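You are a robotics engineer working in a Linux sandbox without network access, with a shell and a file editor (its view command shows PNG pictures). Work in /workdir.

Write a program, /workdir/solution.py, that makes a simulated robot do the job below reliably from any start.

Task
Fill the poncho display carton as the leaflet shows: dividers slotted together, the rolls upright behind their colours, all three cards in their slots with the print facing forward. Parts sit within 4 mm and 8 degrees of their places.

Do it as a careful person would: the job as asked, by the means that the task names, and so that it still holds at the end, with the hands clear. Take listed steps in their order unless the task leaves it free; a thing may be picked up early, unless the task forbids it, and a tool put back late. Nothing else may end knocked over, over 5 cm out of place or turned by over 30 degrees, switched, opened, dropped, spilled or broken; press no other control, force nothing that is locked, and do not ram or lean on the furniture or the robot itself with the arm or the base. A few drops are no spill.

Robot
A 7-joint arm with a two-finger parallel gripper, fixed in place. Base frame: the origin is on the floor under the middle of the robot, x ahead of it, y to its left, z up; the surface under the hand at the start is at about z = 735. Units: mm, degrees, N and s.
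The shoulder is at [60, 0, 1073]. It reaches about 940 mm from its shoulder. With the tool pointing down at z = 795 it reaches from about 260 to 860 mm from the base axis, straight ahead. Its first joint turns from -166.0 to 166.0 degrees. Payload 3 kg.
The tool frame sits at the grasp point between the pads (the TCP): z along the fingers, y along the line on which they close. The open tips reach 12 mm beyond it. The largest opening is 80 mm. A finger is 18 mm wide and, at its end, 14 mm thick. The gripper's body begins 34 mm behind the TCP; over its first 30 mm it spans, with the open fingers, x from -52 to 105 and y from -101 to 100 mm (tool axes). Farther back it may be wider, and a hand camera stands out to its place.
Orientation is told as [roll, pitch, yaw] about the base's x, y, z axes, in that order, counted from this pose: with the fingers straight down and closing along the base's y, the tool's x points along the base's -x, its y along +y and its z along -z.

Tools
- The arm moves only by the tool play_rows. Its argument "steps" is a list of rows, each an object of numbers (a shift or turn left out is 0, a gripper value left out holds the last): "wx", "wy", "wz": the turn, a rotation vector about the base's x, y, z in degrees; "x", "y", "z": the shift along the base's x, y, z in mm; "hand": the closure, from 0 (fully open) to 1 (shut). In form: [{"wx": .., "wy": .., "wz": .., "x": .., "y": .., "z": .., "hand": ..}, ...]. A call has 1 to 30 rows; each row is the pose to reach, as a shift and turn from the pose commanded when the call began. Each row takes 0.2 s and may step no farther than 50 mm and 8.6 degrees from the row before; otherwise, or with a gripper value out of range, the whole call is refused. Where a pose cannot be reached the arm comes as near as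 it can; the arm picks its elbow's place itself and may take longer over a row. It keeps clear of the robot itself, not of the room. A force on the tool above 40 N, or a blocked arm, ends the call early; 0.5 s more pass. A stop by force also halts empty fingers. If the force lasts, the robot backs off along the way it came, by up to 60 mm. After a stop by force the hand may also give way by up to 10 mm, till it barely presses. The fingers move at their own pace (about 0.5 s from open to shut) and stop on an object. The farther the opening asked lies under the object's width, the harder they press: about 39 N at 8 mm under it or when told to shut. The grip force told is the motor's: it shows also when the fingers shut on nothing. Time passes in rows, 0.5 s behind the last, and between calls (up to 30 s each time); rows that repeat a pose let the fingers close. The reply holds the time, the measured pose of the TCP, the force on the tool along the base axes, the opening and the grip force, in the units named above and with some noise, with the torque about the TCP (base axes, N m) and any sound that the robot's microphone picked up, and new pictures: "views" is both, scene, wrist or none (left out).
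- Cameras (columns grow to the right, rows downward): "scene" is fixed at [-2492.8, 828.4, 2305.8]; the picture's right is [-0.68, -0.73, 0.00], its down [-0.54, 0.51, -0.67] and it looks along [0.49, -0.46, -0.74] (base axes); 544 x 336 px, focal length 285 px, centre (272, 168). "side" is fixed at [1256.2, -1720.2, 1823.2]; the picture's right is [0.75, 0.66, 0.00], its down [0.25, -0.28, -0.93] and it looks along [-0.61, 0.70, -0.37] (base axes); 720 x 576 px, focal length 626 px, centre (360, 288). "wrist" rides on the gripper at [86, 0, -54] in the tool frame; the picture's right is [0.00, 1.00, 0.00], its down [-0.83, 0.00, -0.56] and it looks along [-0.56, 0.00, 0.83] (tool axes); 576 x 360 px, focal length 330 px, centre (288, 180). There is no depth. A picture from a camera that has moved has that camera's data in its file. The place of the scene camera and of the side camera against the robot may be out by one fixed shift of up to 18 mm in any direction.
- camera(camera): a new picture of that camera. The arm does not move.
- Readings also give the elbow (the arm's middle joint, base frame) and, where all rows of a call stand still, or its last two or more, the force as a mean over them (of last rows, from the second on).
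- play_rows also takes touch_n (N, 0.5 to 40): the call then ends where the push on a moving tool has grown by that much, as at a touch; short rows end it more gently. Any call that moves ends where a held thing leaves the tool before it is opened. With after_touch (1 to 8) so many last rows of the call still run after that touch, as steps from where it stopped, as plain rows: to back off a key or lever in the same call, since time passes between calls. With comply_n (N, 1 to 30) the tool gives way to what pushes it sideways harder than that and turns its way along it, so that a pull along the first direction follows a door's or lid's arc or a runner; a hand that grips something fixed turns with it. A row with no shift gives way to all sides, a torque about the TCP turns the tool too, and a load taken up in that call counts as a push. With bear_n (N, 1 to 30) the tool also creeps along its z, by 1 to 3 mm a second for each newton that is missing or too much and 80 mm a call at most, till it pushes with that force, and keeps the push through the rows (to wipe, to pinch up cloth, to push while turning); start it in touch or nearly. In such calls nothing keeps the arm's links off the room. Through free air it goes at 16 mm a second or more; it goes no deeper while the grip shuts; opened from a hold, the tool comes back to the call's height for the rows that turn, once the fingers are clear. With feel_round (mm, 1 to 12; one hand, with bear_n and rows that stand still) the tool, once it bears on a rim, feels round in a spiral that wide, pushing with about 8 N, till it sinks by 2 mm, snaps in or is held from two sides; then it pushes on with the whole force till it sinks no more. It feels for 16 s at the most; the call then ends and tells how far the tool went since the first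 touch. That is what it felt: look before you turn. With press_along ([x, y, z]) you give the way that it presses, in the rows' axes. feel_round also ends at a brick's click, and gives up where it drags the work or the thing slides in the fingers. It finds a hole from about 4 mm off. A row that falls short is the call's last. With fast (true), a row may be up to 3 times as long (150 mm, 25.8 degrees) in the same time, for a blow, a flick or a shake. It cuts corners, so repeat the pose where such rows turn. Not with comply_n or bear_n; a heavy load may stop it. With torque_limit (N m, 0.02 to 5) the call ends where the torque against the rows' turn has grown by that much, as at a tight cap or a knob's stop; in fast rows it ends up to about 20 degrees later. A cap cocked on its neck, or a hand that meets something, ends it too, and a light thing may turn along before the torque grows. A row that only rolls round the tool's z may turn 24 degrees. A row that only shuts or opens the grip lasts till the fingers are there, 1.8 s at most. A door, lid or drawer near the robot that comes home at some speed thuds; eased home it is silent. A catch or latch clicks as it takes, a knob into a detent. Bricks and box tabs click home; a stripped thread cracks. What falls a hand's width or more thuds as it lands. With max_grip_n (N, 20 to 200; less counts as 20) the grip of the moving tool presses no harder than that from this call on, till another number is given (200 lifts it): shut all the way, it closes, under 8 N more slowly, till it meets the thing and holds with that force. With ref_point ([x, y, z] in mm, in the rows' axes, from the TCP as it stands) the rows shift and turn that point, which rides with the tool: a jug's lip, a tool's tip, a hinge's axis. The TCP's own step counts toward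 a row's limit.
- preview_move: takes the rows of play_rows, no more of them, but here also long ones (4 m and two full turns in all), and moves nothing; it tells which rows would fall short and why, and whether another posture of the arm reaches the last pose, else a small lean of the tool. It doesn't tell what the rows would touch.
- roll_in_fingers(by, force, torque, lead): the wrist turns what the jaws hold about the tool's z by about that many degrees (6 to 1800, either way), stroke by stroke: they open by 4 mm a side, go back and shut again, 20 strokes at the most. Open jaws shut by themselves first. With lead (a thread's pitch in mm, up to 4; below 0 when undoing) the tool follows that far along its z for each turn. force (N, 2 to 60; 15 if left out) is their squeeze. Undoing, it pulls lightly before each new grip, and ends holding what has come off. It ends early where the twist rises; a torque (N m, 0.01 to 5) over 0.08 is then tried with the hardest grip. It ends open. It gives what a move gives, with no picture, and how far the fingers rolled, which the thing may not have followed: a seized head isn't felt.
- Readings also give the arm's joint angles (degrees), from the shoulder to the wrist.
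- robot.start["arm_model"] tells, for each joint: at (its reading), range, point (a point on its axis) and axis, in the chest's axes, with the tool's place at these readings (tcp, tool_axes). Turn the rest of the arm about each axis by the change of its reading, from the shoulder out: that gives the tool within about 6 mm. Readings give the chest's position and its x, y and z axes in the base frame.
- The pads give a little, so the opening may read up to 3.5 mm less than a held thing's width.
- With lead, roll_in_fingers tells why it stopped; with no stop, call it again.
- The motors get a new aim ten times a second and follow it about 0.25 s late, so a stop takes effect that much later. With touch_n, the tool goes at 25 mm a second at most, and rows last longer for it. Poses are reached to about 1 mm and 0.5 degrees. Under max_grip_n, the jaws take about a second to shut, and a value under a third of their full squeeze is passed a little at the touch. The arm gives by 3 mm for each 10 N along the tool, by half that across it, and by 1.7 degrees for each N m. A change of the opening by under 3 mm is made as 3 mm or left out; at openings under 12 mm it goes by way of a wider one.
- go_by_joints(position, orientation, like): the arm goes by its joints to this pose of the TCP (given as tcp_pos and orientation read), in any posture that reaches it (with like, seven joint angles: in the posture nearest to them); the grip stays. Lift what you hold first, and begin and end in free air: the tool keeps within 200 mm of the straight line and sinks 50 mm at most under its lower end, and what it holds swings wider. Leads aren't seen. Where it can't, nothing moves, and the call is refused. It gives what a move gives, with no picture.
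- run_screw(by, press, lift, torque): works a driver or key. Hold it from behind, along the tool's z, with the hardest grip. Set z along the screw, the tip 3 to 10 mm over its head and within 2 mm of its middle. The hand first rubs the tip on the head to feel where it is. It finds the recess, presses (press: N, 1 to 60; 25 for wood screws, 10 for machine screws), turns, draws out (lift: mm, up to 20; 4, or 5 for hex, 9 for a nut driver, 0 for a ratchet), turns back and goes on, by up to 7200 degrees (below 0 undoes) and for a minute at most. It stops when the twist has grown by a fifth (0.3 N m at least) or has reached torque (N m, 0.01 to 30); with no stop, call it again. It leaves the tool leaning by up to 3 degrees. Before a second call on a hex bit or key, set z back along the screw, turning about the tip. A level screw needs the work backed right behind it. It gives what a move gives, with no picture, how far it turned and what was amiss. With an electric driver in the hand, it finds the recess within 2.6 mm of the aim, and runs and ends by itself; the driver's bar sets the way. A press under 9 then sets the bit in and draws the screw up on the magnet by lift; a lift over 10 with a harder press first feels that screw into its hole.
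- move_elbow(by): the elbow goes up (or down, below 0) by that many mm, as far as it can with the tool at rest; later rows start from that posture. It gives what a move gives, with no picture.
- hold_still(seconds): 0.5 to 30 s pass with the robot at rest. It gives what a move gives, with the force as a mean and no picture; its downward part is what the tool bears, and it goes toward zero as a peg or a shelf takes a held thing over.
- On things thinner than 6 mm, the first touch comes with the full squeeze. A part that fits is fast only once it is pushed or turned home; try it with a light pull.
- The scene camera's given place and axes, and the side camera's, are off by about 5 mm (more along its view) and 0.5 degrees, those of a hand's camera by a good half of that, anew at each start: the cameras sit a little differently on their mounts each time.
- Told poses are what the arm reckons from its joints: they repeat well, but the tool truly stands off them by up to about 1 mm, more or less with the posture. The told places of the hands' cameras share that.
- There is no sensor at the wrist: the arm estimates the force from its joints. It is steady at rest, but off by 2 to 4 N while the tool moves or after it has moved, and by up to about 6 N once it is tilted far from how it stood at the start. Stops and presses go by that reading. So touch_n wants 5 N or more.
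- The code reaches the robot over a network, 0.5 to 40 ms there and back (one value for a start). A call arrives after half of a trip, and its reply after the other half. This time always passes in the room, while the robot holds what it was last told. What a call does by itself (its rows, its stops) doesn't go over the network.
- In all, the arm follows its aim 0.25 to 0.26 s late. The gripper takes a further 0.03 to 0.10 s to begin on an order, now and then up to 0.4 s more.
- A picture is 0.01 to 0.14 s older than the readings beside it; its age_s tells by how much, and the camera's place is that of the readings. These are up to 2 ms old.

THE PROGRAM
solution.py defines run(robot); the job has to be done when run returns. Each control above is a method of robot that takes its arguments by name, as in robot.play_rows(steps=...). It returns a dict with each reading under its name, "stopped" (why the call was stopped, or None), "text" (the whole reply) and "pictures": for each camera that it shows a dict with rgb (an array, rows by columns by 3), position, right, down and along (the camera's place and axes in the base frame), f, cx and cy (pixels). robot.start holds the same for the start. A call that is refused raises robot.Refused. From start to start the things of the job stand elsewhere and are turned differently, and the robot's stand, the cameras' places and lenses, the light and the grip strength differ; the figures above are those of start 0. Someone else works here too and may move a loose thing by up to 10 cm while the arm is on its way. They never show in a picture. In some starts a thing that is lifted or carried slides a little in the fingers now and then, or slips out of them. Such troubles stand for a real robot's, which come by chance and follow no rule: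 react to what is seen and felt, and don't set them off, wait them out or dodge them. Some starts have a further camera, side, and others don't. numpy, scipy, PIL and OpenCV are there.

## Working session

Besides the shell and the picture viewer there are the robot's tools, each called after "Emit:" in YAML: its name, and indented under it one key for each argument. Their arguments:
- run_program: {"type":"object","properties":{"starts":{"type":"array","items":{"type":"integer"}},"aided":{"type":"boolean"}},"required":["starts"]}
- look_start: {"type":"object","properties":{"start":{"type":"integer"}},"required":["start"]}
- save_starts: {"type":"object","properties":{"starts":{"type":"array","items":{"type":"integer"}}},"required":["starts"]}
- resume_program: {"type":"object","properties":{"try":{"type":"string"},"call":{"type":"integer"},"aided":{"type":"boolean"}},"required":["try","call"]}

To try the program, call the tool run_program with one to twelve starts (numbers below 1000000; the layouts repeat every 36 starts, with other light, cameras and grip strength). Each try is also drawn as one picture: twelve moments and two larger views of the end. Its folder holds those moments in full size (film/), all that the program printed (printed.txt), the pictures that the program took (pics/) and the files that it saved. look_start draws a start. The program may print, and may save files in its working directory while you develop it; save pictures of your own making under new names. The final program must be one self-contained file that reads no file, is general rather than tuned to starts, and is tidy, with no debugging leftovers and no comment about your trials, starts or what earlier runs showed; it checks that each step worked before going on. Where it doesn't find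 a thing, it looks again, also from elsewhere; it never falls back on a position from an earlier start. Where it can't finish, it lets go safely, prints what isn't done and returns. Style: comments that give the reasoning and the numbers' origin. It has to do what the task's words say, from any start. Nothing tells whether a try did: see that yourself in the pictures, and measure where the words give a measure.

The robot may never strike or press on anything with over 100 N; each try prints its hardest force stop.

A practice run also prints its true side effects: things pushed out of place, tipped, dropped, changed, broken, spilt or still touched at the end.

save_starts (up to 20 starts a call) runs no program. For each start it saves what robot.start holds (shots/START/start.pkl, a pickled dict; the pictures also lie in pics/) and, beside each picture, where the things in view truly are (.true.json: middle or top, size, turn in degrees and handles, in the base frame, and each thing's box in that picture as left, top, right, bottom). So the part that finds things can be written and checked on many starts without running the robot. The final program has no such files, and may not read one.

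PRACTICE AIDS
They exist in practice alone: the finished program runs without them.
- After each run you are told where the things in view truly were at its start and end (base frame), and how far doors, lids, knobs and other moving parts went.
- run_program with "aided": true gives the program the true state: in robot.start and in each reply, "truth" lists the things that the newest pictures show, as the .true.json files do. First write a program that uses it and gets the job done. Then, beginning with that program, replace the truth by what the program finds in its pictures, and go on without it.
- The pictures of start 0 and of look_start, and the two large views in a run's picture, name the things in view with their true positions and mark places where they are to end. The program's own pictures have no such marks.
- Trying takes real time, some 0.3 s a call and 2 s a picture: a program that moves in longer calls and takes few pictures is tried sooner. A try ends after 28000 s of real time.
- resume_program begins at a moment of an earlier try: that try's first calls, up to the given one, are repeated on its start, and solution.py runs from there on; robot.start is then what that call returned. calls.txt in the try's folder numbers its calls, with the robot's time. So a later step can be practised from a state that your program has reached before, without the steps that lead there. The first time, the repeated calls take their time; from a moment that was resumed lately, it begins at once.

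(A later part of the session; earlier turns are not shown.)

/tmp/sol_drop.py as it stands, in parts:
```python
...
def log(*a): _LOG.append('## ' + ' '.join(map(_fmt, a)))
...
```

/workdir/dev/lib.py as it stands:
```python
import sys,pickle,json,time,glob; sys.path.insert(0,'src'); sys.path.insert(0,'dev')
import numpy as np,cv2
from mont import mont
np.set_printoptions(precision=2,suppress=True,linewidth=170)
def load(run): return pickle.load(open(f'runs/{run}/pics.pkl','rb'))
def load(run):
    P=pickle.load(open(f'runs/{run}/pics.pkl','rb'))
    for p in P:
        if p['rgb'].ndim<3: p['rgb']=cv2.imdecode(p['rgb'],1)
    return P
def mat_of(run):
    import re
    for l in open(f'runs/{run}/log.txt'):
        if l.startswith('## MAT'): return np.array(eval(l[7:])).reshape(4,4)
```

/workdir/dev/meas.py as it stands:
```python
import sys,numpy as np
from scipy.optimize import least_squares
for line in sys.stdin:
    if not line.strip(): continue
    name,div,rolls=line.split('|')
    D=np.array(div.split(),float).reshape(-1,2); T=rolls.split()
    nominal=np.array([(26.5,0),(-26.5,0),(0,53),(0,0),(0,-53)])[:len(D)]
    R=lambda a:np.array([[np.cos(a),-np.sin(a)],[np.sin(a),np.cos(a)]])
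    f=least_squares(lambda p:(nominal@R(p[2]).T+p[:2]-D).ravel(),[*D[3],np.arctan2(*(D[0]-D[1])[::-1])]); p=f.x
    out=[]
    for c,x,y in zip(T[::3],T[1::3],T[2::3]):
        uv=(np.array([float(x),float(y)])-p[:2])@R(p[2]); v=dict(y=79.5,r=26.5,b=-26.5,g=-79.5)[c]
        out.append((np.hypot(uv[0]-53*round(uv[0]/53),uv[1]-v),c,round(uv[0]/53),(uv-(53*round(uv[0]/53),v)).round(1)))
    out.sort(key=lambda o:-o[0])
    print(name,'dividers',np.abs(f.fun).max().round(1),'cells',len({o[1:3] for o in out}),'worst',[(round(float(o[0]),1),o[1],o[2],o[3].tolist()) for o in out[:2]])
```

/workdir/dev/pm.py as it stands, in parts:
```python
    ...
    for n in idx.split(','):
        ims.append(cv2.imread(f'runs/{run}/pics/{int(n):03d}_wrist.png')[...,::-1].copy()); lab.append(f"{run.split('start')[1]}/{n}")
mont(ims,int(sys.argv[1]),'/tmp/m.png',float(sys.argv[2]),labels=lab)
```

View /tmp/m.png

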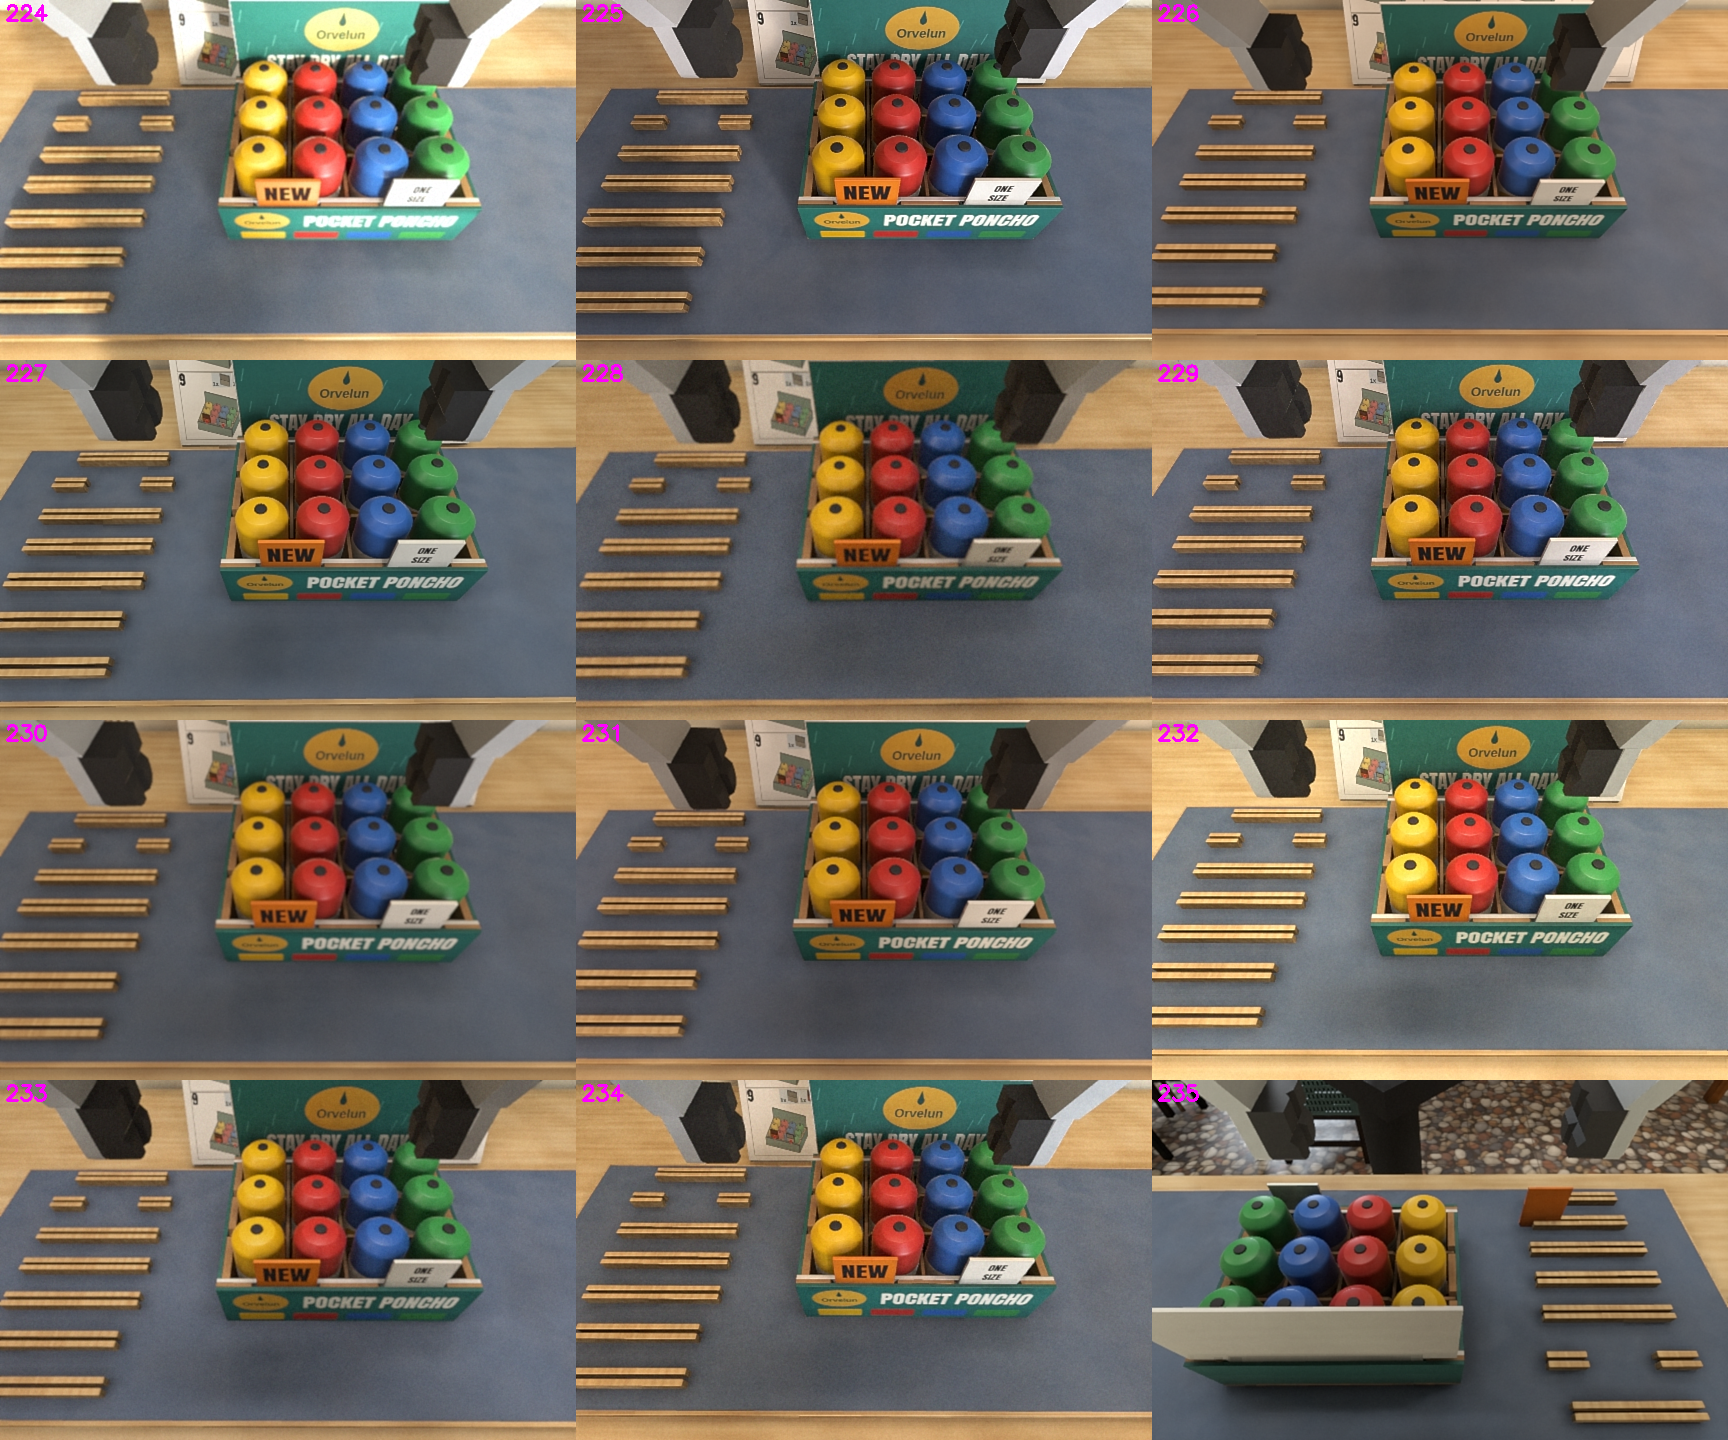

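```bash
cd /workdir && python3 dev/meas.py <<'EOF'
224|489 486 451 449 433 505 470 468 507 431|y 414 523 y 377 487 y 453 561 r 451 485 r 413 449 r 489 523 b 451 411 b 527 486 b 489 448 g 488 374 g 564 448
225|524 523 487 485 468 541 506 504 543 467|y 450 560 y 411 522 y 488 597 r 487 522 r 449 484 r 525 560 b 487 448 b 562 522 b 524 485 g 525 409 g 599 485
226|524 522 486 484 467 540 505 503 542 466|y 448 559 y 412 522 y 487 596 r 487 521 r 449 484 r 524 559 b 487 446 b 561 522 b 523 484 g 524 409 g 599 484
227|490 488 452 450 434 507 471 469 508 432|y 415 525 y 378 488 y 453 563 r 452 488 r 415 451 r 491 525 b 452 413 b 527 488 b 490 450 g 490 375 g 565 450
228|314 524 276 486 257 542 295 505 332 468|y 238 560 y 201 525 y 276 599 r 275 524 r 238 486 r 313 562 b 276 449 b 351 524 b 313 486 g 313 411 g 388 486
229|420 558 383 521 364 577 401 539 439 502|y 345 596 y 308 558 y 383 633 r 382 558 r 346 520 r 420 596 b 382 483 b 458 559 b 419 521 g 420 446 g 495 520
230|492 417 455 380 437 436 474 399 511 360|y 417 455 y 380 417 y 455 492 r 454 418 r 417 379 r 492 455 b 455 342 b 530 417 b 492 380 g 492 305 g 567 379
231|384 454 347 416 328 472 366 436 402 398|y 309 491 y 272 454 y 347 529 r 347 454 r 309 416 r 384 492 b 348 379 b 422 454 b 385 416 g 384 341 g 460 417
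232|560 486 523 449 504 505 542 468 579 430|y 486 524 y 447 486 y 522 562 r 522 486 r 485 449 r 560 524 b 523 411 b 597 486 b 560 449 g 560 374 g 635 450
233|350 490 312 452 294 509 331 471 368 433|y 275 526 y 237 488 y 313 564 r 312 489 r 275 451 r 350 527 b 312 413 b 388 489 b 350 451 g 350 377 g 425 451
234|454 381 417 344 398 400 435 363 473 325|y 379 419 y 342 382 y 418 456 r 416 381 r 380 343 r 455 418 b 417 306 b 492 380 b 454 343 g 454 268 g 529 344
EOF
cat dev/pm.py; ls runs/048_start235/pics/*_wrist.png | sed 's/.*\///; s/_wrist.png//' | sort -n | tr '\n' ' '; echo; sed -n '440,$p' runs/048_start235/calls.txt | awk '{printf "%s:%s:%s ", $1,$2,substr($4,1,2)}' | cut -c1-5000; ls runs/048_start235
```

```text
224 dividers 0.8 cells 11 worst [(1.6, 'r', 0, [-1.3, -0.9]), (1.6, 'y', 1, [0.7, -1.4])]
225 dividers 0.4 cells 11 worst [(2.0, 'y', 1, [0.9, -1.7]), (1.5, 'g', -1, [-1.1, -1.0])]
226 dividers 0.6 cells 11 worst [(1.6, 'y', 1, [0.6, -1.4]), (1.3, 'y', -1, [1.2, -0.2])]
227 dividers 0.6 cells 11 worst [(1.0, 'r', 1, [0.5, -0.9]), (0.9, 'g', -1, [0.3, -0.8])]
228 dividers 0.6 cells 11 worst [(1.8, 'y', -1, [1.2, 1.2]), (1.1, 'g', -1, [-1.0, 0.5])]
229 dividers 0.4 cells 11 worst [(1.2, 'b', 0, [-0.6, 1.0]), (1.0, 'r', -1, [0.1, -1.0])]
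230 dividers 0.7 cells 11 worst [(1.4, 'r', 0, [-0.4, 1.4]), (1.3, 'r', -1, [-1.2, -0.6])]
231 dividers 1.0 cells 11 worst [(1.2, 'b', -1, [0.9, -0.8]), (1.0, 'b', 0, [0.2, -0.9])]
232 dividers 0.4 cells 11 worst [(1.2, 'g', 1, [0.6, 1.0]), (1.1, 'y', 1, [-0.1, 1.1])]
233 dividers 0.5 cells 11 worst [(2.8, 'y', -1, [-2.3, -1.6]), (2.0, 'b', -1, [-1.2, -1.7])]
234 dividers 0.4 cells 11 worst [(1.4, 'b', 1, [-0.7, -1.2]), (1.4, 'y', 1, [0.7, -1.2])]
import sys; sys.path.insert(0,'dev')
from lib import *
# usage: pm.py cols scale run:n,n,...   (pictures of a final-build run, by file number)
ims=[];lab=[]
for a in sys.argv[3:]:
    run,idx=a.split(':')
    for n in idx.split(','):
        ims.append(cv2.imread(f'runs/{run}/pics/{int(n):03d}_wrist.png')[...,::-1].copy()); lab.append(f"{run.split('start')[1]}/{n}")
mont(ims,int(sys.argv[1]),'/tmp/m.png',float(sys.argv[2]),labels=lab)
000 001 003 006 009 012 015 018 021 023 027 030 033 035 038 042 055 071 084 099 111 124 136 150 161 175 182 192 200 210 217 227 234 244 252 262 269 279 286 296 303 313 320 330 337 347 354 363 378 380 385 392 400 402 414 426 437 459 469 485 503 535 567 599 631 663 729 732 734 736 738 740 742 745 747 749 751 753 771 774 776 778 780 782 784 797 800 802 804 806 808 810 
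440:825.3:pl 441:826.6:pl 442:827.8:pl 443:828.9:go 444:835.3:pl 445:839.7:pl 446:841.3:pl 447:842.8:pl 448:845.3:go 449:846.2:pl 450:848.6:go 451:851.8:pl 452:852.9:pl 453:856.2:pl 454:857.3:pl 455:858.4:pl 456:859.5:pl 457:860.8:pl 458:861.9:pl 459:863.2:pl 460:864.3:pl 461:865.6:pl 462:866.7:pl 463:868.1:pl 464:869.2:pl 465:870.5:pl 466:871.6:pl 467:873.0:pl 468:874.1:pl 469:875.4:pl 470:876.5:pl 471:877.9:pl 472:879.2:pl 473:880.3:pl 474:881.5:go 475:887.8:pl 476:892.3:pl 477:893.9:pl 478:895.4:pl 479:897.9:go 480:898.8:pl 481:901.2:go 482:904.4:pl 483:905.5:pl 484:908.7:pl 485:909.8:pl 486:911.1:pl 487:912.2:pl 488:913.6:pl 489:914.7:pl 490:915.9:pl 491:917.0:pl 492:918.5:pl 493:919.6:pl 494:921.1:pl 495:922.2:pl 496:923.5:pl 497:924.6:pl 498:926.2:pl 499:927.3:pl 500:928.7:pl 501:929.8:pl 502:931.2:pl 503:932.5:pl 504:933.6:pl 505:934.6:go 506:941.0:pl 507:945.5:pl 508:947.0:pl 509:948.5:pl 510:951.4:go 511:952.3:pl 512:955.0:go 513:958.2:pl 514:959.3:pl 515:962.7:pl 516:963.8:pl 517:965.2:pl 518:966.3:pl 519:967.7:pl 520:968.8:pl 521:970.2:pl 522:971.3:pl 523:973.0:pl 524:974.1:pl 525:975.6:pl 526:976.7:pl 527:978.7:pl 528:979.8:pl 529:981.8:pl 530:982.9:pl 531:984.8:pl 532:985.9:pl 533:988.0:pl 534:989.3:pl 535:990.4:pl 536:991.4:go 537:997.8:pl 538:1002.3:pl 539:1003.8:pl 540:1005.3:pl 541:1008.2:go 542:1009.1:pl 543:1011.8:go 544:1015.0:pl 545:1016.1:pl 546:1019.5:pl 547:1020.6:pl 548:1021.9:pl 549:1023.0:pl 550:1024.6:pl 551:1025.7:pl 552:1027.0:pl 553:1028.1:pl 554:1029.5:pl 555:1030.6:pl 556:1032.2:pl 557:1033.3:pl 558:1034.6:pl 559:1035.7:pl 560:1037.5:pl 561:1038.6:pl 562:1040.4:pl 563:1041.5:pl 564:1043.6:pl 565:1044.9:pl 566:1046.0:pl 567:1047.0:go 568:1053.4:pl 569:1057.9:pl 570:1059.5:pl 571:1061.0:pl 572:1063.9:go 573:1064.8:pl 574:1067.5:go 575:1070.7:pl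 576:1071.8:pl 577:1075.3:pl 578:1076.4:pl 579:1078.0:pl 580:1079.1:pl 581:1080.7:pl 582:1081.8:pl 583:1083.3:pl 584:1084.4:pl 585:1085.9:pl 586:1087.0:pl 587:1089.0:pl 588:1090.2:pl 589:1091.7:pl 590:1092.8:pl 591:1094.7:pl 592:1095.8:pl 593:1097.8:pl 594:1098.9:pl 595:1100.8:pl 596:1102.1:pl 597:1103.2:pl 598:1104.3:go 599:1110.6:pl 600:1115.1:pl 601:1116.6:pl 602:1118.1:pl 603:1121.0:go 604:1121.9:pl 605:1124.6:go 606:1127.8:pl 607:1128.9:pl 608:1132.0:pl 609:1133.1:pl 610:1134.6:pl 611:1135.7:pl 612:1137.1:pl 613:1138.2:pl 614:1139.7:pl 615:1140.8:pl 616:1142.3:pl 617:1143.4:pl 618:1145.0:pl 619:1146.1:pl 620:1147.6:pl 621:1148.7:pl 622:1150.0:pl 623:1151.1:pl 624:1152.5:pl 625:1153.6:pl 626:1154.9:pl 627:1156.2:pl 628:1157.4:pl 629:1159.2:go 630:1166.2:pl 631:1171.2:pl 632:1172.7:pl 633:1174.2:pl 634:1176.0:go 635:1181.9:pl 636:1186.5:pl 637:1188.1:pl 638:1188.8:pl 639:1189.7:pl 640:1190.4:pl 641:1191.3:pl 642:1192.0:pl 643:1192.9:pl 644:1193.6:pl 645:1194.5:pl 646:1195.2:pl 647:1196.2:pl 648:1196.8:pl 649:1197.8:pl 650:1198.5:pl 651:1199.4:pl 652:1200.1:pl 653:1201.0:pl 654:1201.7:pl 655:1202.6:pl 656:1203.3:pl 657:1204.2:pl 658:1204.9:pl 659:1205.8:pl 660:1206.7:pl 661:1208.0:pl 662:1209.3:pl 663:1210.2:pl 664:1212.3:pl 665:1213.8:pl 666:1216.3:go 667:1217.0:pl 668:1217.9:pl 669:1219.0:pl 670:1221.4:go 671:1223.1:pl 672:1225.4:go 673:1226.3:pl 674:1228.7:go 675:1229.6:pl 676:1231.9:go 677:1232.8:pl 678:1235.9:go 679:1236.8:pl 680:1239.4:go 681:1240.3:pl 682:1265.8:go 683:1266.7:pl 684:1269.2:go 685:1270.1:pl 686:1272.8:go 687:1273.7:pl 688:1276.7:go 689:1277.6:pl 690:1280.2:go 691:1281.1:pl 692:1312.2:pl 693:1317.0:go 694:1320.6:pl 695:1322.3:pl 696:1325.0:pl 697:1326.2:pl 698:1326.9:pl 699:1327.6:pl 700:1328.3:pl 701:1329.0:pl 702:1329.7:pl 703:1330.6:pl 704:1331.9:pl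 705:1333.0:pl 706:1334.2:go 707:1335.0:pl 708:1335.8:pl 709:1337.0:pl 710:1339.3:go 711:1341.0:pl 712:1343.1:go 713:1344.0:pl 714:1346.5:go 715:1347.4:pl 716:1350.0:go 717:1350.9:pl 718:1354.0:go 719:1354.9:pl 720:1357.5:go 721:1358.4:pl 722:1390.6:pl 723:1394.2:go 724:1399.2:pl 725:1400.5:pl 726:1402.4:pl 727:1403.1:pl 728:1406.4:pl 729:1407.9:pl 730:1409.0:pl 731:1410.9:go 732:1411.6:pl 733:1412.5:pl 734:1413.6:pl 735:1415.2:go 736:1416.1:pl 737:1418.5:go 738:1419.4:pl 739:1422.1:go 740:1423.0:pl 741:1425.8:go 742:1426.7:pl 743:1429.8:go 744:1430.7:pl 745:1433.3:go 746:1434.2:pl 747:1466.4:pl 748:1467.1:pl 
calls.txt
film
film.png
pics
printed.txt
solution.py
```

```bash
cd /workdir && python3 dev/pm.py 3 1 048_start235:414,426,437,459,469,485,503,535,567,599,631,663
```

```text
(no output)
```

View /tmp/m.png

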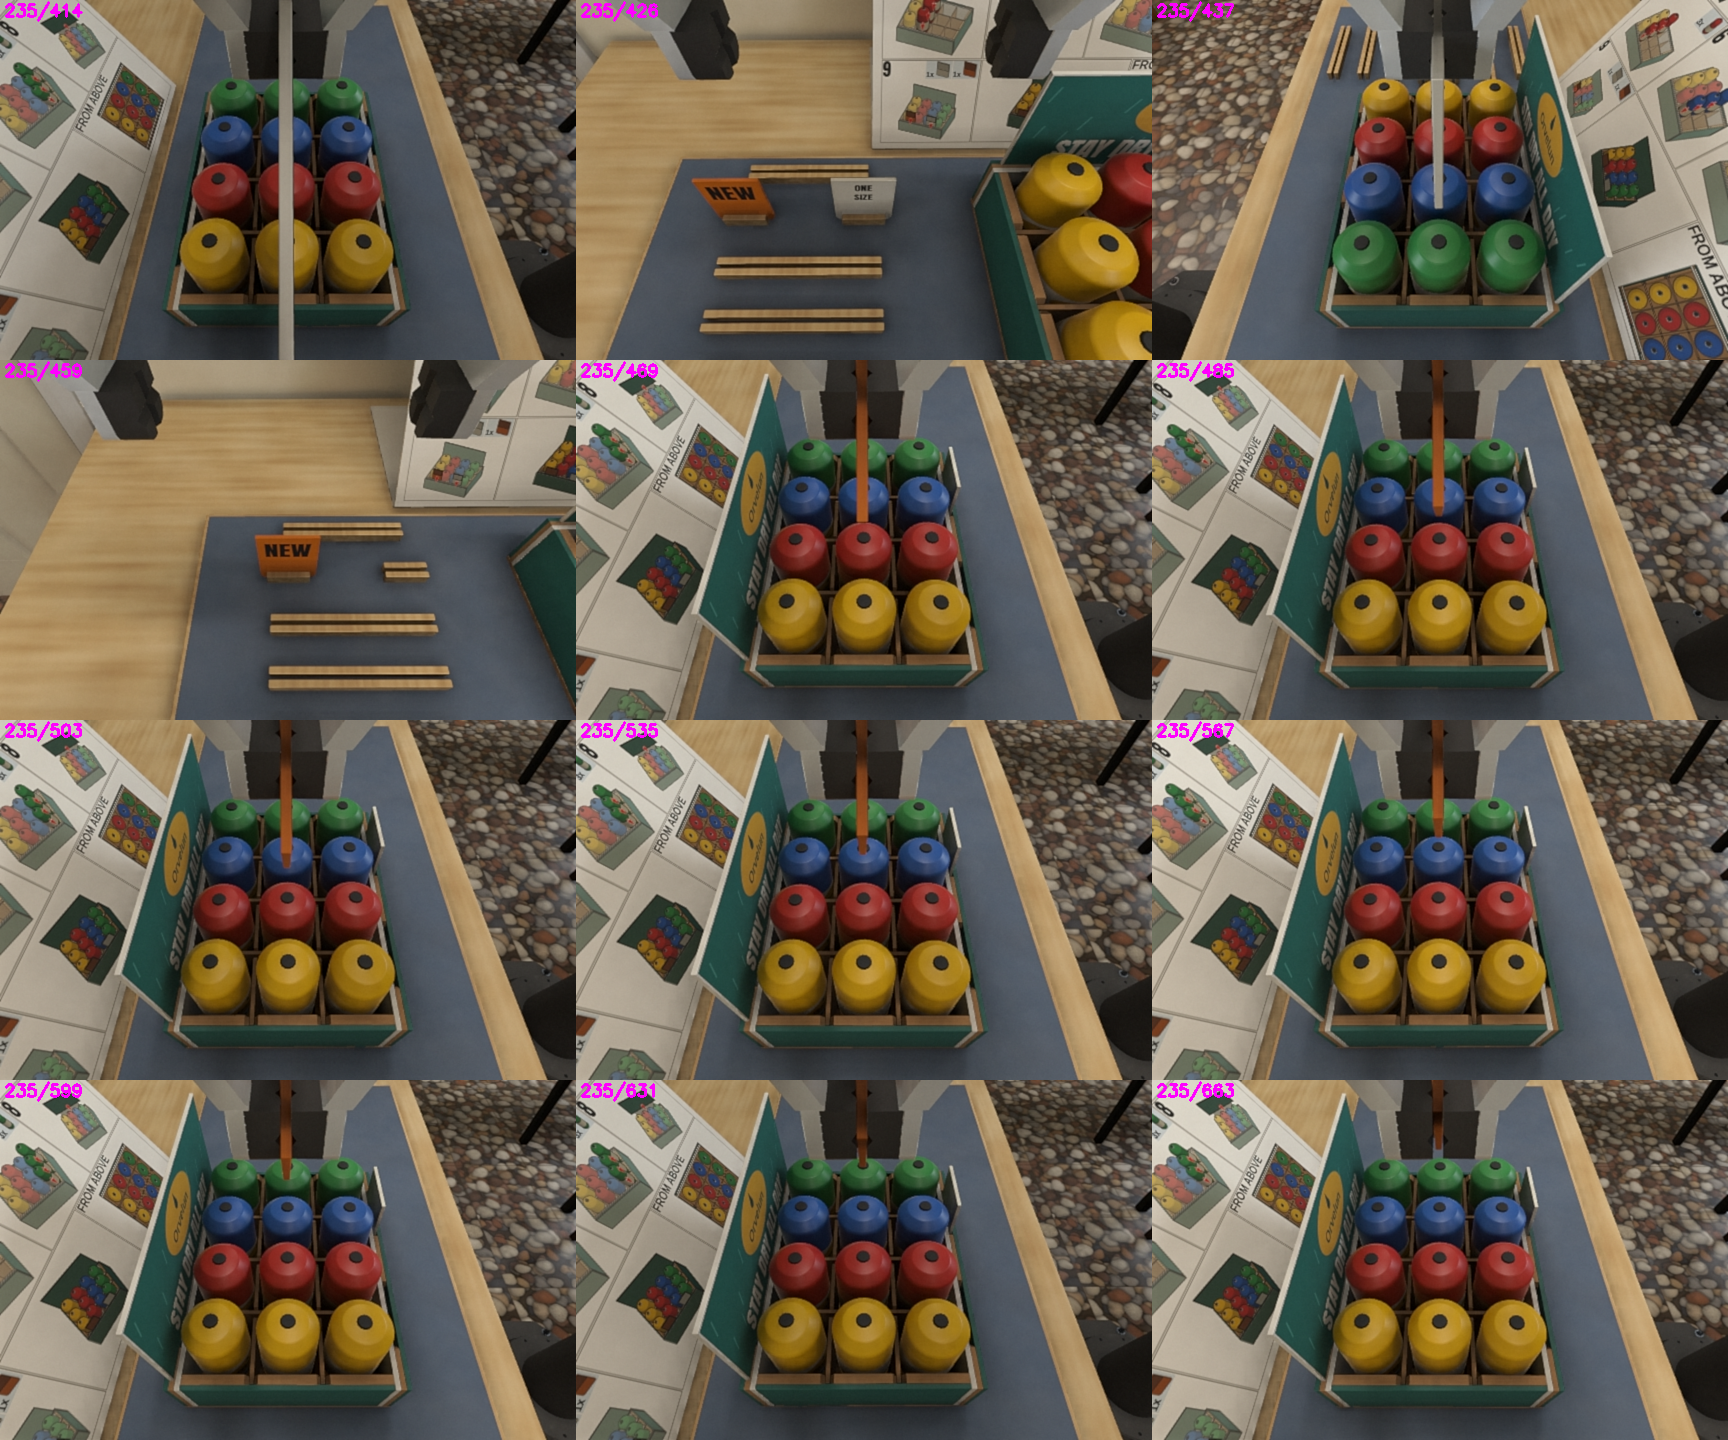

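```bash
cd /workdir && python3 dev/pm.py 3 1 048_start235:732,734,738,747,749,753,774,778,782,800,804,808
```

```text
(no output)
```

View /tmp/m.png

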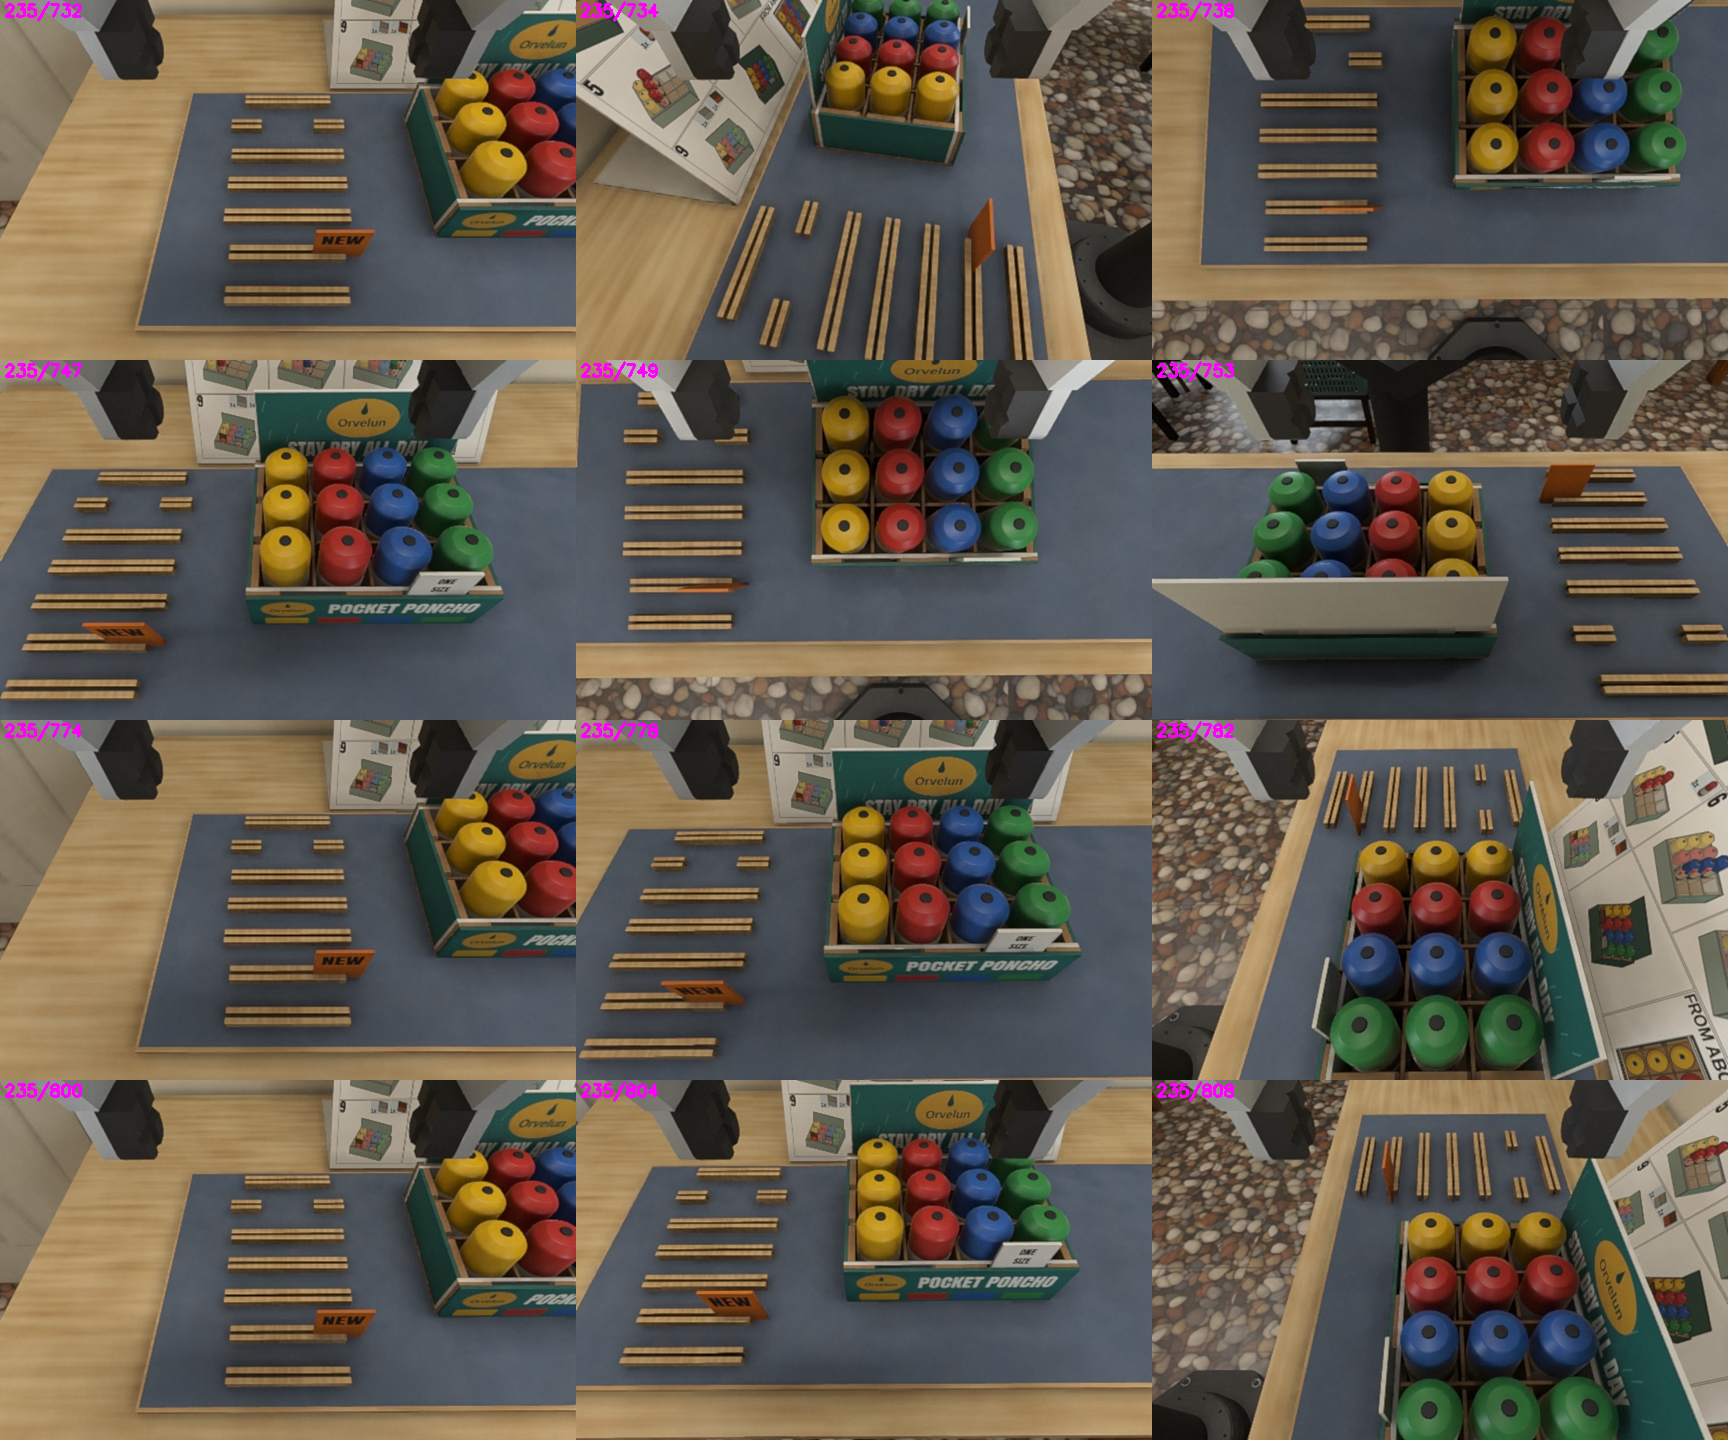

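```bash
cd /workdir && cat > dev/miss.py <<'EOF'
import re,glob,sys
# how insertions that missed at first went on, per sheet
for f in sorted(glob.glob('runs/*/log.txt')):
    if int(f[5:8])<int(sys.argv[1]): continue
    L=open(f).read().split('\n'); name=None; ev=[]
    def flush():
        if any('lev' in e for e in ev): print(f.split('/')[1],name,' '.join(ev))
    for l in L:
        if l.startswith('## grip'):
            flush(); ev=[]; name=' '.join(l.split()[2:])
        elif l.startswith('## seated'): ev.append('S('+l.split()[5]+','+l.split()[6]+')')
        elif l.startswith('## level') or l.startswith('## LEVEL'): ev.append('lev('+' '.join(l.split()[2:])+')')
        elif l.startswith('## TROUBLE'): ev.append('T:'+l[11:40])
    flush()
EOF
grep -n "log(" src/c_job.py | cut -c1-170; python3 dev/miss.py 15 | cut -c1-260
```

```text
126:            log('spot', agree)
153:                log('cal', len(views), error, mount[:3, 3], carton[:3, 3], heading(carton))
162:        log('track', agree, (inverse(self.carton) @ carton)[:2, 3], heading(inverse(self.carton) @ carton))
179:                    log('CARTON MOVED')
200:            log('rack', (inverse(guess) @ mat)[:3, 3], agree)
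234:            log('sheet', sheet.name.replace(' ', '_'), shift, clarity)
258:                log('grip', sheet.name, tilt, side, lean, shift, depth)
296:            log('levelled', (arm.tool - standing)[2, 3])
331:            log('STAND', beside + (arm.tool - on_rail)[:3, 3] @ stand[:3, 0], RAIL + (arm.tool - on_rail)[2, 3])
362:            log('tap', across, entered, apply(inverse(seat) @ arm.tool @ inverse(grip), (0, 0, 0)), (arm.tool - at(across, inward, 0, tip))[2, 3])
369:        log('seated', sheet.name.replace(' ', '_'), across, lowest, entered, short, apply(inverse(seat) @ arm.tool @ inverse(grip), (0, 0, 0)))
372:        log('MISSED')
399:        log('pressed', high)
412:            log('NOT HOME')
447:            log('rolls', len(self.rolls), 'empty', len(self.empty_cells())) if len(views) > 1 else 0
460:            log('cells', len(seen))
500:        log('roll', colour, lean, place - roll.place)
517:        log('set down', (self.arm.tool - resting)[2, 3])
536:            log('placed', cell.colour, bool(arm.stopped), (arm.tool - seated)[2, 3])
541:            log('MISSED')
015_start104 middle short divider 0 90 0.00 0 20 S(False,51.10) lev(-0.20) S(True,-0.10)
016_start100 back long divider 0 90 0.00 0 20 lev(-12.34)
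016_start101 back long divider 0 90 0.00 0 20 lev(-12.17)
016_start104 back long divider 0 90 0.00 0 20 lev(4.22)
020_start123 back long divider 0 90 0.00 0 20 T:forced drop T:the back long divider is not  lev(12.44) T:the back long divider was not T:the back long divider was not T:the back long divider was not
020_start124 left short divider 0 90 0.00 0 20 S(False,65.90) lev(14.30) S(True,0.10)
020_start127 left short divider 0 90 0.00 0 20 T:forced drop T:the left short divider is not lev(-0.17) T:it slipped out of the fingers T:the left short divider lies w T:the left short divider lies w
021_start129 front long divider 0 90 0.00 0 20 T:forced drop T:the front long divider is not lev(5.77) lev(-0.60) lev(0.00) lev(-0.20)
021_start131 back long divider 0 90 0.00 0 20 T:forced drop T:the back long divider is not  lev(-0.73) T:there is no room on the mat
021_start134 back long divider 0 90 0.00 0 20 S(False,56.60) lev(13.50) S(True,0.10)
021_start134 front long divider 0 90 0.00 0 20 T:forced drop T:the front long divider is not lev(-2.10) lev(0.10) lev(-0.50)
021_start135 back long divider 0 90 0.00 0 20 T:forced drop T:the back long divider is not  lev(-1.03)
023_start128 back long divider 0 90 0.00 0 20 T:forced drop T:the back long divider is not  lev(2.33) lev(-3.34)
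023_start128 left short divider 0 90 0.00 0 20 T:forced drop T:the left short divider is not lev(-1.47) lev(0.83)
023_start128 left short divider 0 90 0.00 0 20 S(True,37.30) lev(17.00) S(True,20.80) lev(-1.20) S(True,20.90) lev(2.10) S(True,18.80) lev(-0.70) S(True,18.70) lev(-1.90) S(True,20.10) lev(-0.30) S(True,20.30) lev(-0.40) S(True,20.10) lev(1.20) S(True,18.60) l
023_start128 left short divider 0 90 0.00 0 20 S(False,50.60) lev(-0.90) S(True,36.90) lev(17.40) S(True,19.20) lev(-1.40) S(True,19.80) T:it slipped out of the fingers lev(-3.97)
023_start128 left short divider 0 90 0.00 0 20 S(False,44.30) lev(-3.30) S(True,-0.10)
023_start128 middle short divider 0 90 0.00 0 20 S(True,36.50) lev(16.70) S(True,20.30) lev(-1.90) S(True,21.10) lev(2.10) S(True,19.00) lev(-1.80) S(True,20.30) lev(-0.30) S(True,20.30) lev(1.20) S(True,19.20) lev(-2.90) S(True,20.90) lev(1.10) S(False,45.60)
023_start129 back long divider 0 90 0.00 0 20 T:forced drop T:the back long divider is not  lev(-0.38)
023_start129 front long divider 0 90 0.00 0 20 T:forced drop T:the front long divider is not lev(-0.28)
023_start129 left short divider 0 90 0.00 0 20 T:forced drop T:the left short divider is not lev(-4.08)
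023_start131 left short divider 0 90 0.00 0 20 T:forced drop T:the left short divider is not lev(-2.05) lev(-1.45) T:the left short divider does n
023_start132 back long divider 0 90 0.00 0 20 T:forced drop T:the back long divider is not  lev(-2.90)
023_start132 left short divider 0 90 0.00 0 20 T:forced drop T:the left short divider is not lev(-0.50)
023_start132 middle short divider 0 90 0.00 0 20 T:forced drop T:the middle short divider is n lev(-1.60) T:the arm was short of its aim
023_start133 back long divider 0 90 0.00 0 20 T:forced drop T:the back long divider is not  lev(1.82) lev(-2.18)
023_start133 left short divider 0 90 0.00 0 20 T:forced drop T:the left short divider is not T:it slipped out of the fingers lev(-2.18) T:it slipped out of the fingers T:the left short divider was no
023_start135 front long divider 0 90 0.00 0 20 T:forced drop T:the front long divider is not lev(5.01) T:the front long divider does n
025_start128 None lev(-0.88)
025_start131 None lev(0.25) lev(-0.05)
027_start137 None lev(-3.60) lev(-4.00) lev(-4.00) lev(-0.30)
028_start128 front long divider 0 90 0.00 0 20 T:forced drop T:the front long divider is not lev(0.06)
028_start128 left short divider 0 90 0.00 0 20 S(True,37.70) lev(17.40) S(True,20.00) lev(-0.70) S(True,19.80) lev(-0.80) S(True,21.20) lev(0.60) S(True,19.70) lev(-0.40) S(True,19.90) lev(-0.90) S(True,20.50) lev(0.30) S(True,20.80) T:it slipped out of the fi
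028_start128 left short divider 0 90 0.00 0 20 S(False,45.90) lev(8.50) S(True,28.30) lev(9.10) S(True,18.50) lev(-0.90) S(True,20.10) lev(-1.90) S(True,19.90) lev(1.80) S(True,18.80) lev(-2.30) S(True,20.40) lev(1.50) S(True,19.80) lev(0.10) S(True,18.90) lev
028_start130 left short divider 0 90 0.00 0 20 T:forced drop T:the left short divider is not T:it slipped out of the fingers lev(5.52)
028_start130 right short divider 0 90 -3.50 0 20 T:forced drop T:the right short divider is no lev(2.12) lev(-0.78) lev(0.42) lev(-0.48) lev(0.32) lev(-0.48) lev(-0.98) lev(0.12) lev(-0.18) lev(-0.28) lev(-2.58) lev(-1.98) lev(-0.68) lev(-3.68) lev(0.32) lev(-
028_start131 front long divider 0 90 0.00 0 20 T:forced drop T:the front long divider is not lev(3.80)
028_start131 left short divider 0 90 0.00 0 20 T:forced drop T:the left short divider is not lev(-0.80)
028_start131 middle short divider 0 90 0.00 0 20 T:forced drop T:the middle short divider is n T:the arm was stopped in row 3: lev(1.60)
028_start132 back long divider 0 90 0.00 0 20 T:forced drop T:the back long divider is not  lev(1.18)
028_start132 right short divider 0 90 -3.50 0 20 T:forced drop T:the right short divider is no lev(1.28) lev(-1.12) lev(0.18) lev(0.48) lev(0.08) lev(0.48) lev(0.18) lev(-0.12) lev(-0.52) lev(-0.32) lev(0.48) lev(-0.32) lev(-0.12) lev(-0.52) lev(-0.42) lev(-1.
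028_start133 middle short divider 0 90 0.00 0 20 T:forced drop T:the middle short divider is n lev(0.10) lev(0.10) lev(-4.10) lev(-1.90) lev(-5.80) lev(-0.60) T:the arm was short of its aim lev(-4.40) T:the arm was short of its aim lev(-11.90) lev(20.30) lev(-
028_start134 front long divider 0 90 0.00 0 20 T:forced drop T:the front long divider is not lev(-3.73)
028_start134 left short divider 0 90 0.00 0 20 T:forced drop T:the left short divider is not lev(0.70)
028_start136 back long divider 0 90 0.00 0 20 T:forced drop T:the back long divider is not  T:the arm was short of its aim lev(2.61)
028_start136 left short divider 0 90 0.00 0 20 T:forced drop T:the left short divider is not lev(0.41)
031_start140 header card 0 90 0.00 0 24 T:forced drop T:the header card is not in its lev(-0.68) lev(-0.68) lev(0.12) lev(0.12) lev(-0.28) lev(-0.28) lev(-0.68) lev(-0.78)
031_start140 header card 0 90 0.00 0 24 S(False,36.90) lev(-0.10) lev(-0.20) S(True,1.20)
031_start140 NEW card 0 90 0.00 0 8 S(False,32.50) lev(-0.90) lev(-0.80) S(True,15.10)
031_start143 ONE SIZE card 0 90 0.00 0 8 T:forced drop T:the ONE SIZE card is not in i lev(2.69) lev(2.49) lev(-9.81) lev(-9.71) lev(4.39) lev(4.29) lev(4.39) lev(-7.71) lev(-7.71) lev(4.69) lev(4.59) T:the ONE SIZE card was not fou
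031_start145 header card 0 90 0.00 0 24 T:forced drop T:the header card is not in its lev(2.49) lev(1.59) lev(-0.61) lev(-0.61)
032_start146 middle short divider 0 90 0.00 0 20 T:it slipped out of the fingers T:the middle short divider is n T:the arm was stopped in row 3: lev(3.99) lev(3.99) lev(4.09) lev(3.99) T:it slipped out of the fingers lev(0.19) lev(0.09)
032_start146 NEW card 6 90 -2.50 0 8 T:forced drop T:the NEW card is not in its st lev(6.79) lev(6.99) T:the arm was stopped in row 3: T:the NEW card lies where the f
032_start147 middle short divider 0 90 0.00 0 20 T:it slipped out of the fingers T:the middle short divider is n lev(4.06) lev(4.06)
032_start147 ONE SIZE card 0 90 0.00 0 8 T:forced drop T:the ONE SIZE card is not in i lev(3.76) lev(3.06) lev(-1.24) lev(-1.34) T:the ONE SIZE card lies where 
032_start148 ONE SIZE card 0 90 0.00 0 8 T:forced drop T:the ONE SIZE card is not in i lev(-1.66) lev(-1.76) T:the arm was stopped in row 3: T:the ONE SIZE card lies where 
032_start148 NEW card 0 90 0.00 0 8 T:forced drop T:the NEW card is not in its st lev(27.04) lev(27.04) lev(12.24) lev(12.54) lev(26.04) lev(6.34) lev(5.24) lev(5.84) T:the arm was stopped in row 3: T:the NEW card lies where the f
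032_start149 ONE SIZE card 0 90 0.00 0 8 T:forced drop T:the ONE SIZE card is not in i lev(16.73) lev(16.53) lev(10.63) lev(10.53) lev(-1.57) lev(-1.87) T:the arm was stopped in row 3: T:the arm was stopped in row 3: T:the ONE SIZE card lies where 
032_start150 ONE SIZE card 0 90 0.00 0 8 T:forced drop T:the ONE SIZE card is not in i T:it slipped out of the fingers lev(1.18) lev(-1.42) lev(-1.42) lev(2.48) lev(2.58) T:the ONE SIZE card was not fou
032_start151 NEW card 15 90 -2.50 12 8 T:forced drop T:the NEW card is not in its st lev(3.38) lev(3.28) lev(-0.62) lev(-0.62)
032_start151 NEW card 0 90 0.00 0 8 S(False,33.10) lev(-0.20) lev(-0.30) S(False,33.10) lev(-0.20) lev(-0.30) S(True,15.60)
032_start152 ONE SIZE card 0 90 0.00 0 8 T:forced drop T:the ONE SIZE card is not in i lev(-0.08) lev(-0.08) lev(-0.08) lev(-0.18) T:the arm was stopped in row 3: T:the ONE SIZE card lies where 
032_start152 NEW card 0 90 0.00 0 8 T:forced drop T:the NEW card is not in its st lev(25.32) lev(25.32) lev(25.42) lev(25.32) lev(25.22) lev(25.22) T:the arm was stopped in row 2: T:the NEW card lies where the f
032_start153 ONE SIZE card 0 90 0.00 0 8 T:forced drop T:the ONE SIZE card is not in i lev(0.03) lev(-0.17) T:the ONE SIZE card lies where 
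032_start153 NEW card 18 90 -2.50 6 8 T:forced drop T:the NEW card is not in its st lev(5.03) lev(5.03) lev(4.93) lev(4.73) lev(5.23) lev(5.13) T:the arm was stopped in row 3: T:the NEW card lies where the f
033_start155 header card 0 90 -2.50 0 24 S(False,36.50) lev(-0.30) lev(-0.40) S(True,0.80)
033_start157 header card 9 90 -2.50 54 24 S(False,32.10) lev(-0.20) lev(-0.30) S(False,32.10) lev(-0.10) lev(-0.20) S(False,32.30) lev(-0.10) lev(-0.10) S(True,0.80)
033_start157 ONE SIZE card 0 90 0.00 0 8 S(False,33.10) lev(-0.10) lev(-0.20) S(True,15.20)
033_start157 NEW card 15 90 -2.50 12 8 S(False,37.44) lev(13.64) lev(13.54) S(False,31.90) lev(-0.30) lev(-0.40) S(False,32.10) lev(-0.10) lev(-0.20) S(False,23.50) lev(0.00) lev(-0.10) S(False,31.90) lev(0.10) lev(0.00) S(False,31.80) lev(-0.60) lev(-0.60) S(
033_start159 right short divider 0 90 -3.50 0 20 T:it slipped out of the fingers T:the right short divider is no lev(2.25) lev(2.15) T:the arm was short of its aim
033_start159 header card 0 90 0.00 0 24 S(False,37.40) lev(-0.40) lev(-0.50) S(False,36.70) lev(0.00) lev(0.00) S(False,27.80) lev(-0.20) lev(-0.20) S(False,36.90) lev(-0.10) lev(0.00) S(False,31.00) lev(0.00) lev(-0.20) T:it slipped out of the fingers T:the h
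034_start161 header card 0 90 0.00 0 24 T:forced drop T:the header card is not in its lev(0.69) lev(0.59)
034_start161 ONE SIZE card 0 90 0.00 0 8 T:forced drop T:the ONE SIZE card is not in i lev(0.49) lev(0.49)
034_start162 ONE SIZE card 0 90 0.00 0 8 T:forced drop T:the ONE SIZE card is not in i lev(-4.13) lev(-4.13)
034_start162 NEW card 0 90 0.00 0 8 T:forced drop T:the NEW card is not in its st lev(7.97) lev(7.87)
034_start163 header card 30 -90 -2.50 96 24 T:forced drop T:the header card is not in its lev(-3.69) lev(-3.69)
034_start164 header card 0 90 -2.50 0 24 T:forced drop T:the header card is not in its lev(-1.22) lev(-2.02) lev(-5.12) lev(-6.12) lev(-6.52) lev(0.68) lev(0.48)
034_start165 ONE SIZE card 0 90 0.00 0 8 T:forced drop T:the ONE SIZE card is not in i lev(4.86) lev(4.76)
034_start166 right short divider 0 90 -3.50 0 20 T:it slipped out of the fingers T:the right short divider is no lev(-0.40) lev(-0.40)
034_start166 right short divider 0 90 -3.50 0 20 T:it slipped out of the fingers lev(10.50) lev(10.50)
034_start166 right short divider 0 90 -3.50 0 20 T:it slipped out of the fingers lev(-1.20) lev(-1.30) lev(-1.60) lev(-1.60)
034_start166 header card 3 90 -2.50 78 24 T:forced drop T:the header card is not in its lev(1.90) lev(1.20)
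034_start166 header card 0 90 0.00 0 24 S(False,27.10) lev(0.20) lev(0.20) S(True,0.70)
034_start166 ONE SIZE card 0 90 0.00 0 8 T:forced drop T:the ONE SIZE card is not in i lev(-0.90) lev(-1.00)
034_start166 NEW card 18 90 -2.50 6 8 S(False,29.93) lev(-1.07) lev(-1.47) S(False,26.40) lev(-0.50) lev(-1.00) S(True,18.10)
034_start167 header card 0 90 0.00 0 24 S(False,28.70) lev(0.90) lev(0.30) S(False,26.70) lev(-0.30) lev(-0.40) S(True,0.70)
035_start160 header card 3 90 -2.50 66 24 T:forced drop T:the header card is not in its lev(1.08) lev(0.98)
035_start163 header card 30 -90 -2.50 96 24 T:forced drop T:the header card is not in its lev(-3.37) lev(-3.47)
035_start163 NEW card 39 -90 -2.50 12 8 T:forced drop T:the NEW card is not in its st lev(2.23) lev(2.03) lev(-1.17) lev(-1.27)
035_start164 header card 0 90 -2.50 0 24 T:forced drop T:the header card is not in its lev(-0.79) lev(-1.39)
035_start164 ONE SIZE card 0 90 0.00 0 8 T:forced drop T:the ONE SIZE card is not in i lev(1.11) lev(1.11) lev(2.21) lev(1.61)
035_start167 header card 0 90 0.00 0 24 T:forced drop T:the header card is not in its lev(4.21) lev(4.11)
035_start167 NEW card 0 90 0.00 0 8 T:forced drop T:the NEW card is not in its st lev(-0.69) lev(-0.59)
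037_start155 NEW card 0 90 0.00 0 5 T:it slipped out of the fingers T:the NEW card is not in its st lev(-0.64) lev(-0.64)
037_start156 header card 0 90 0.00 0 24 S(False,28.10) lev(0.20) lev(0.10) S(True,0.60)
046_start178 NEW card 0 90 0.00 0 5 S(False,26.30) lev(-0.20) lev(-0.00) S(False,32.30) lev(0.10) lev(0.10) S(True,17.70)
```

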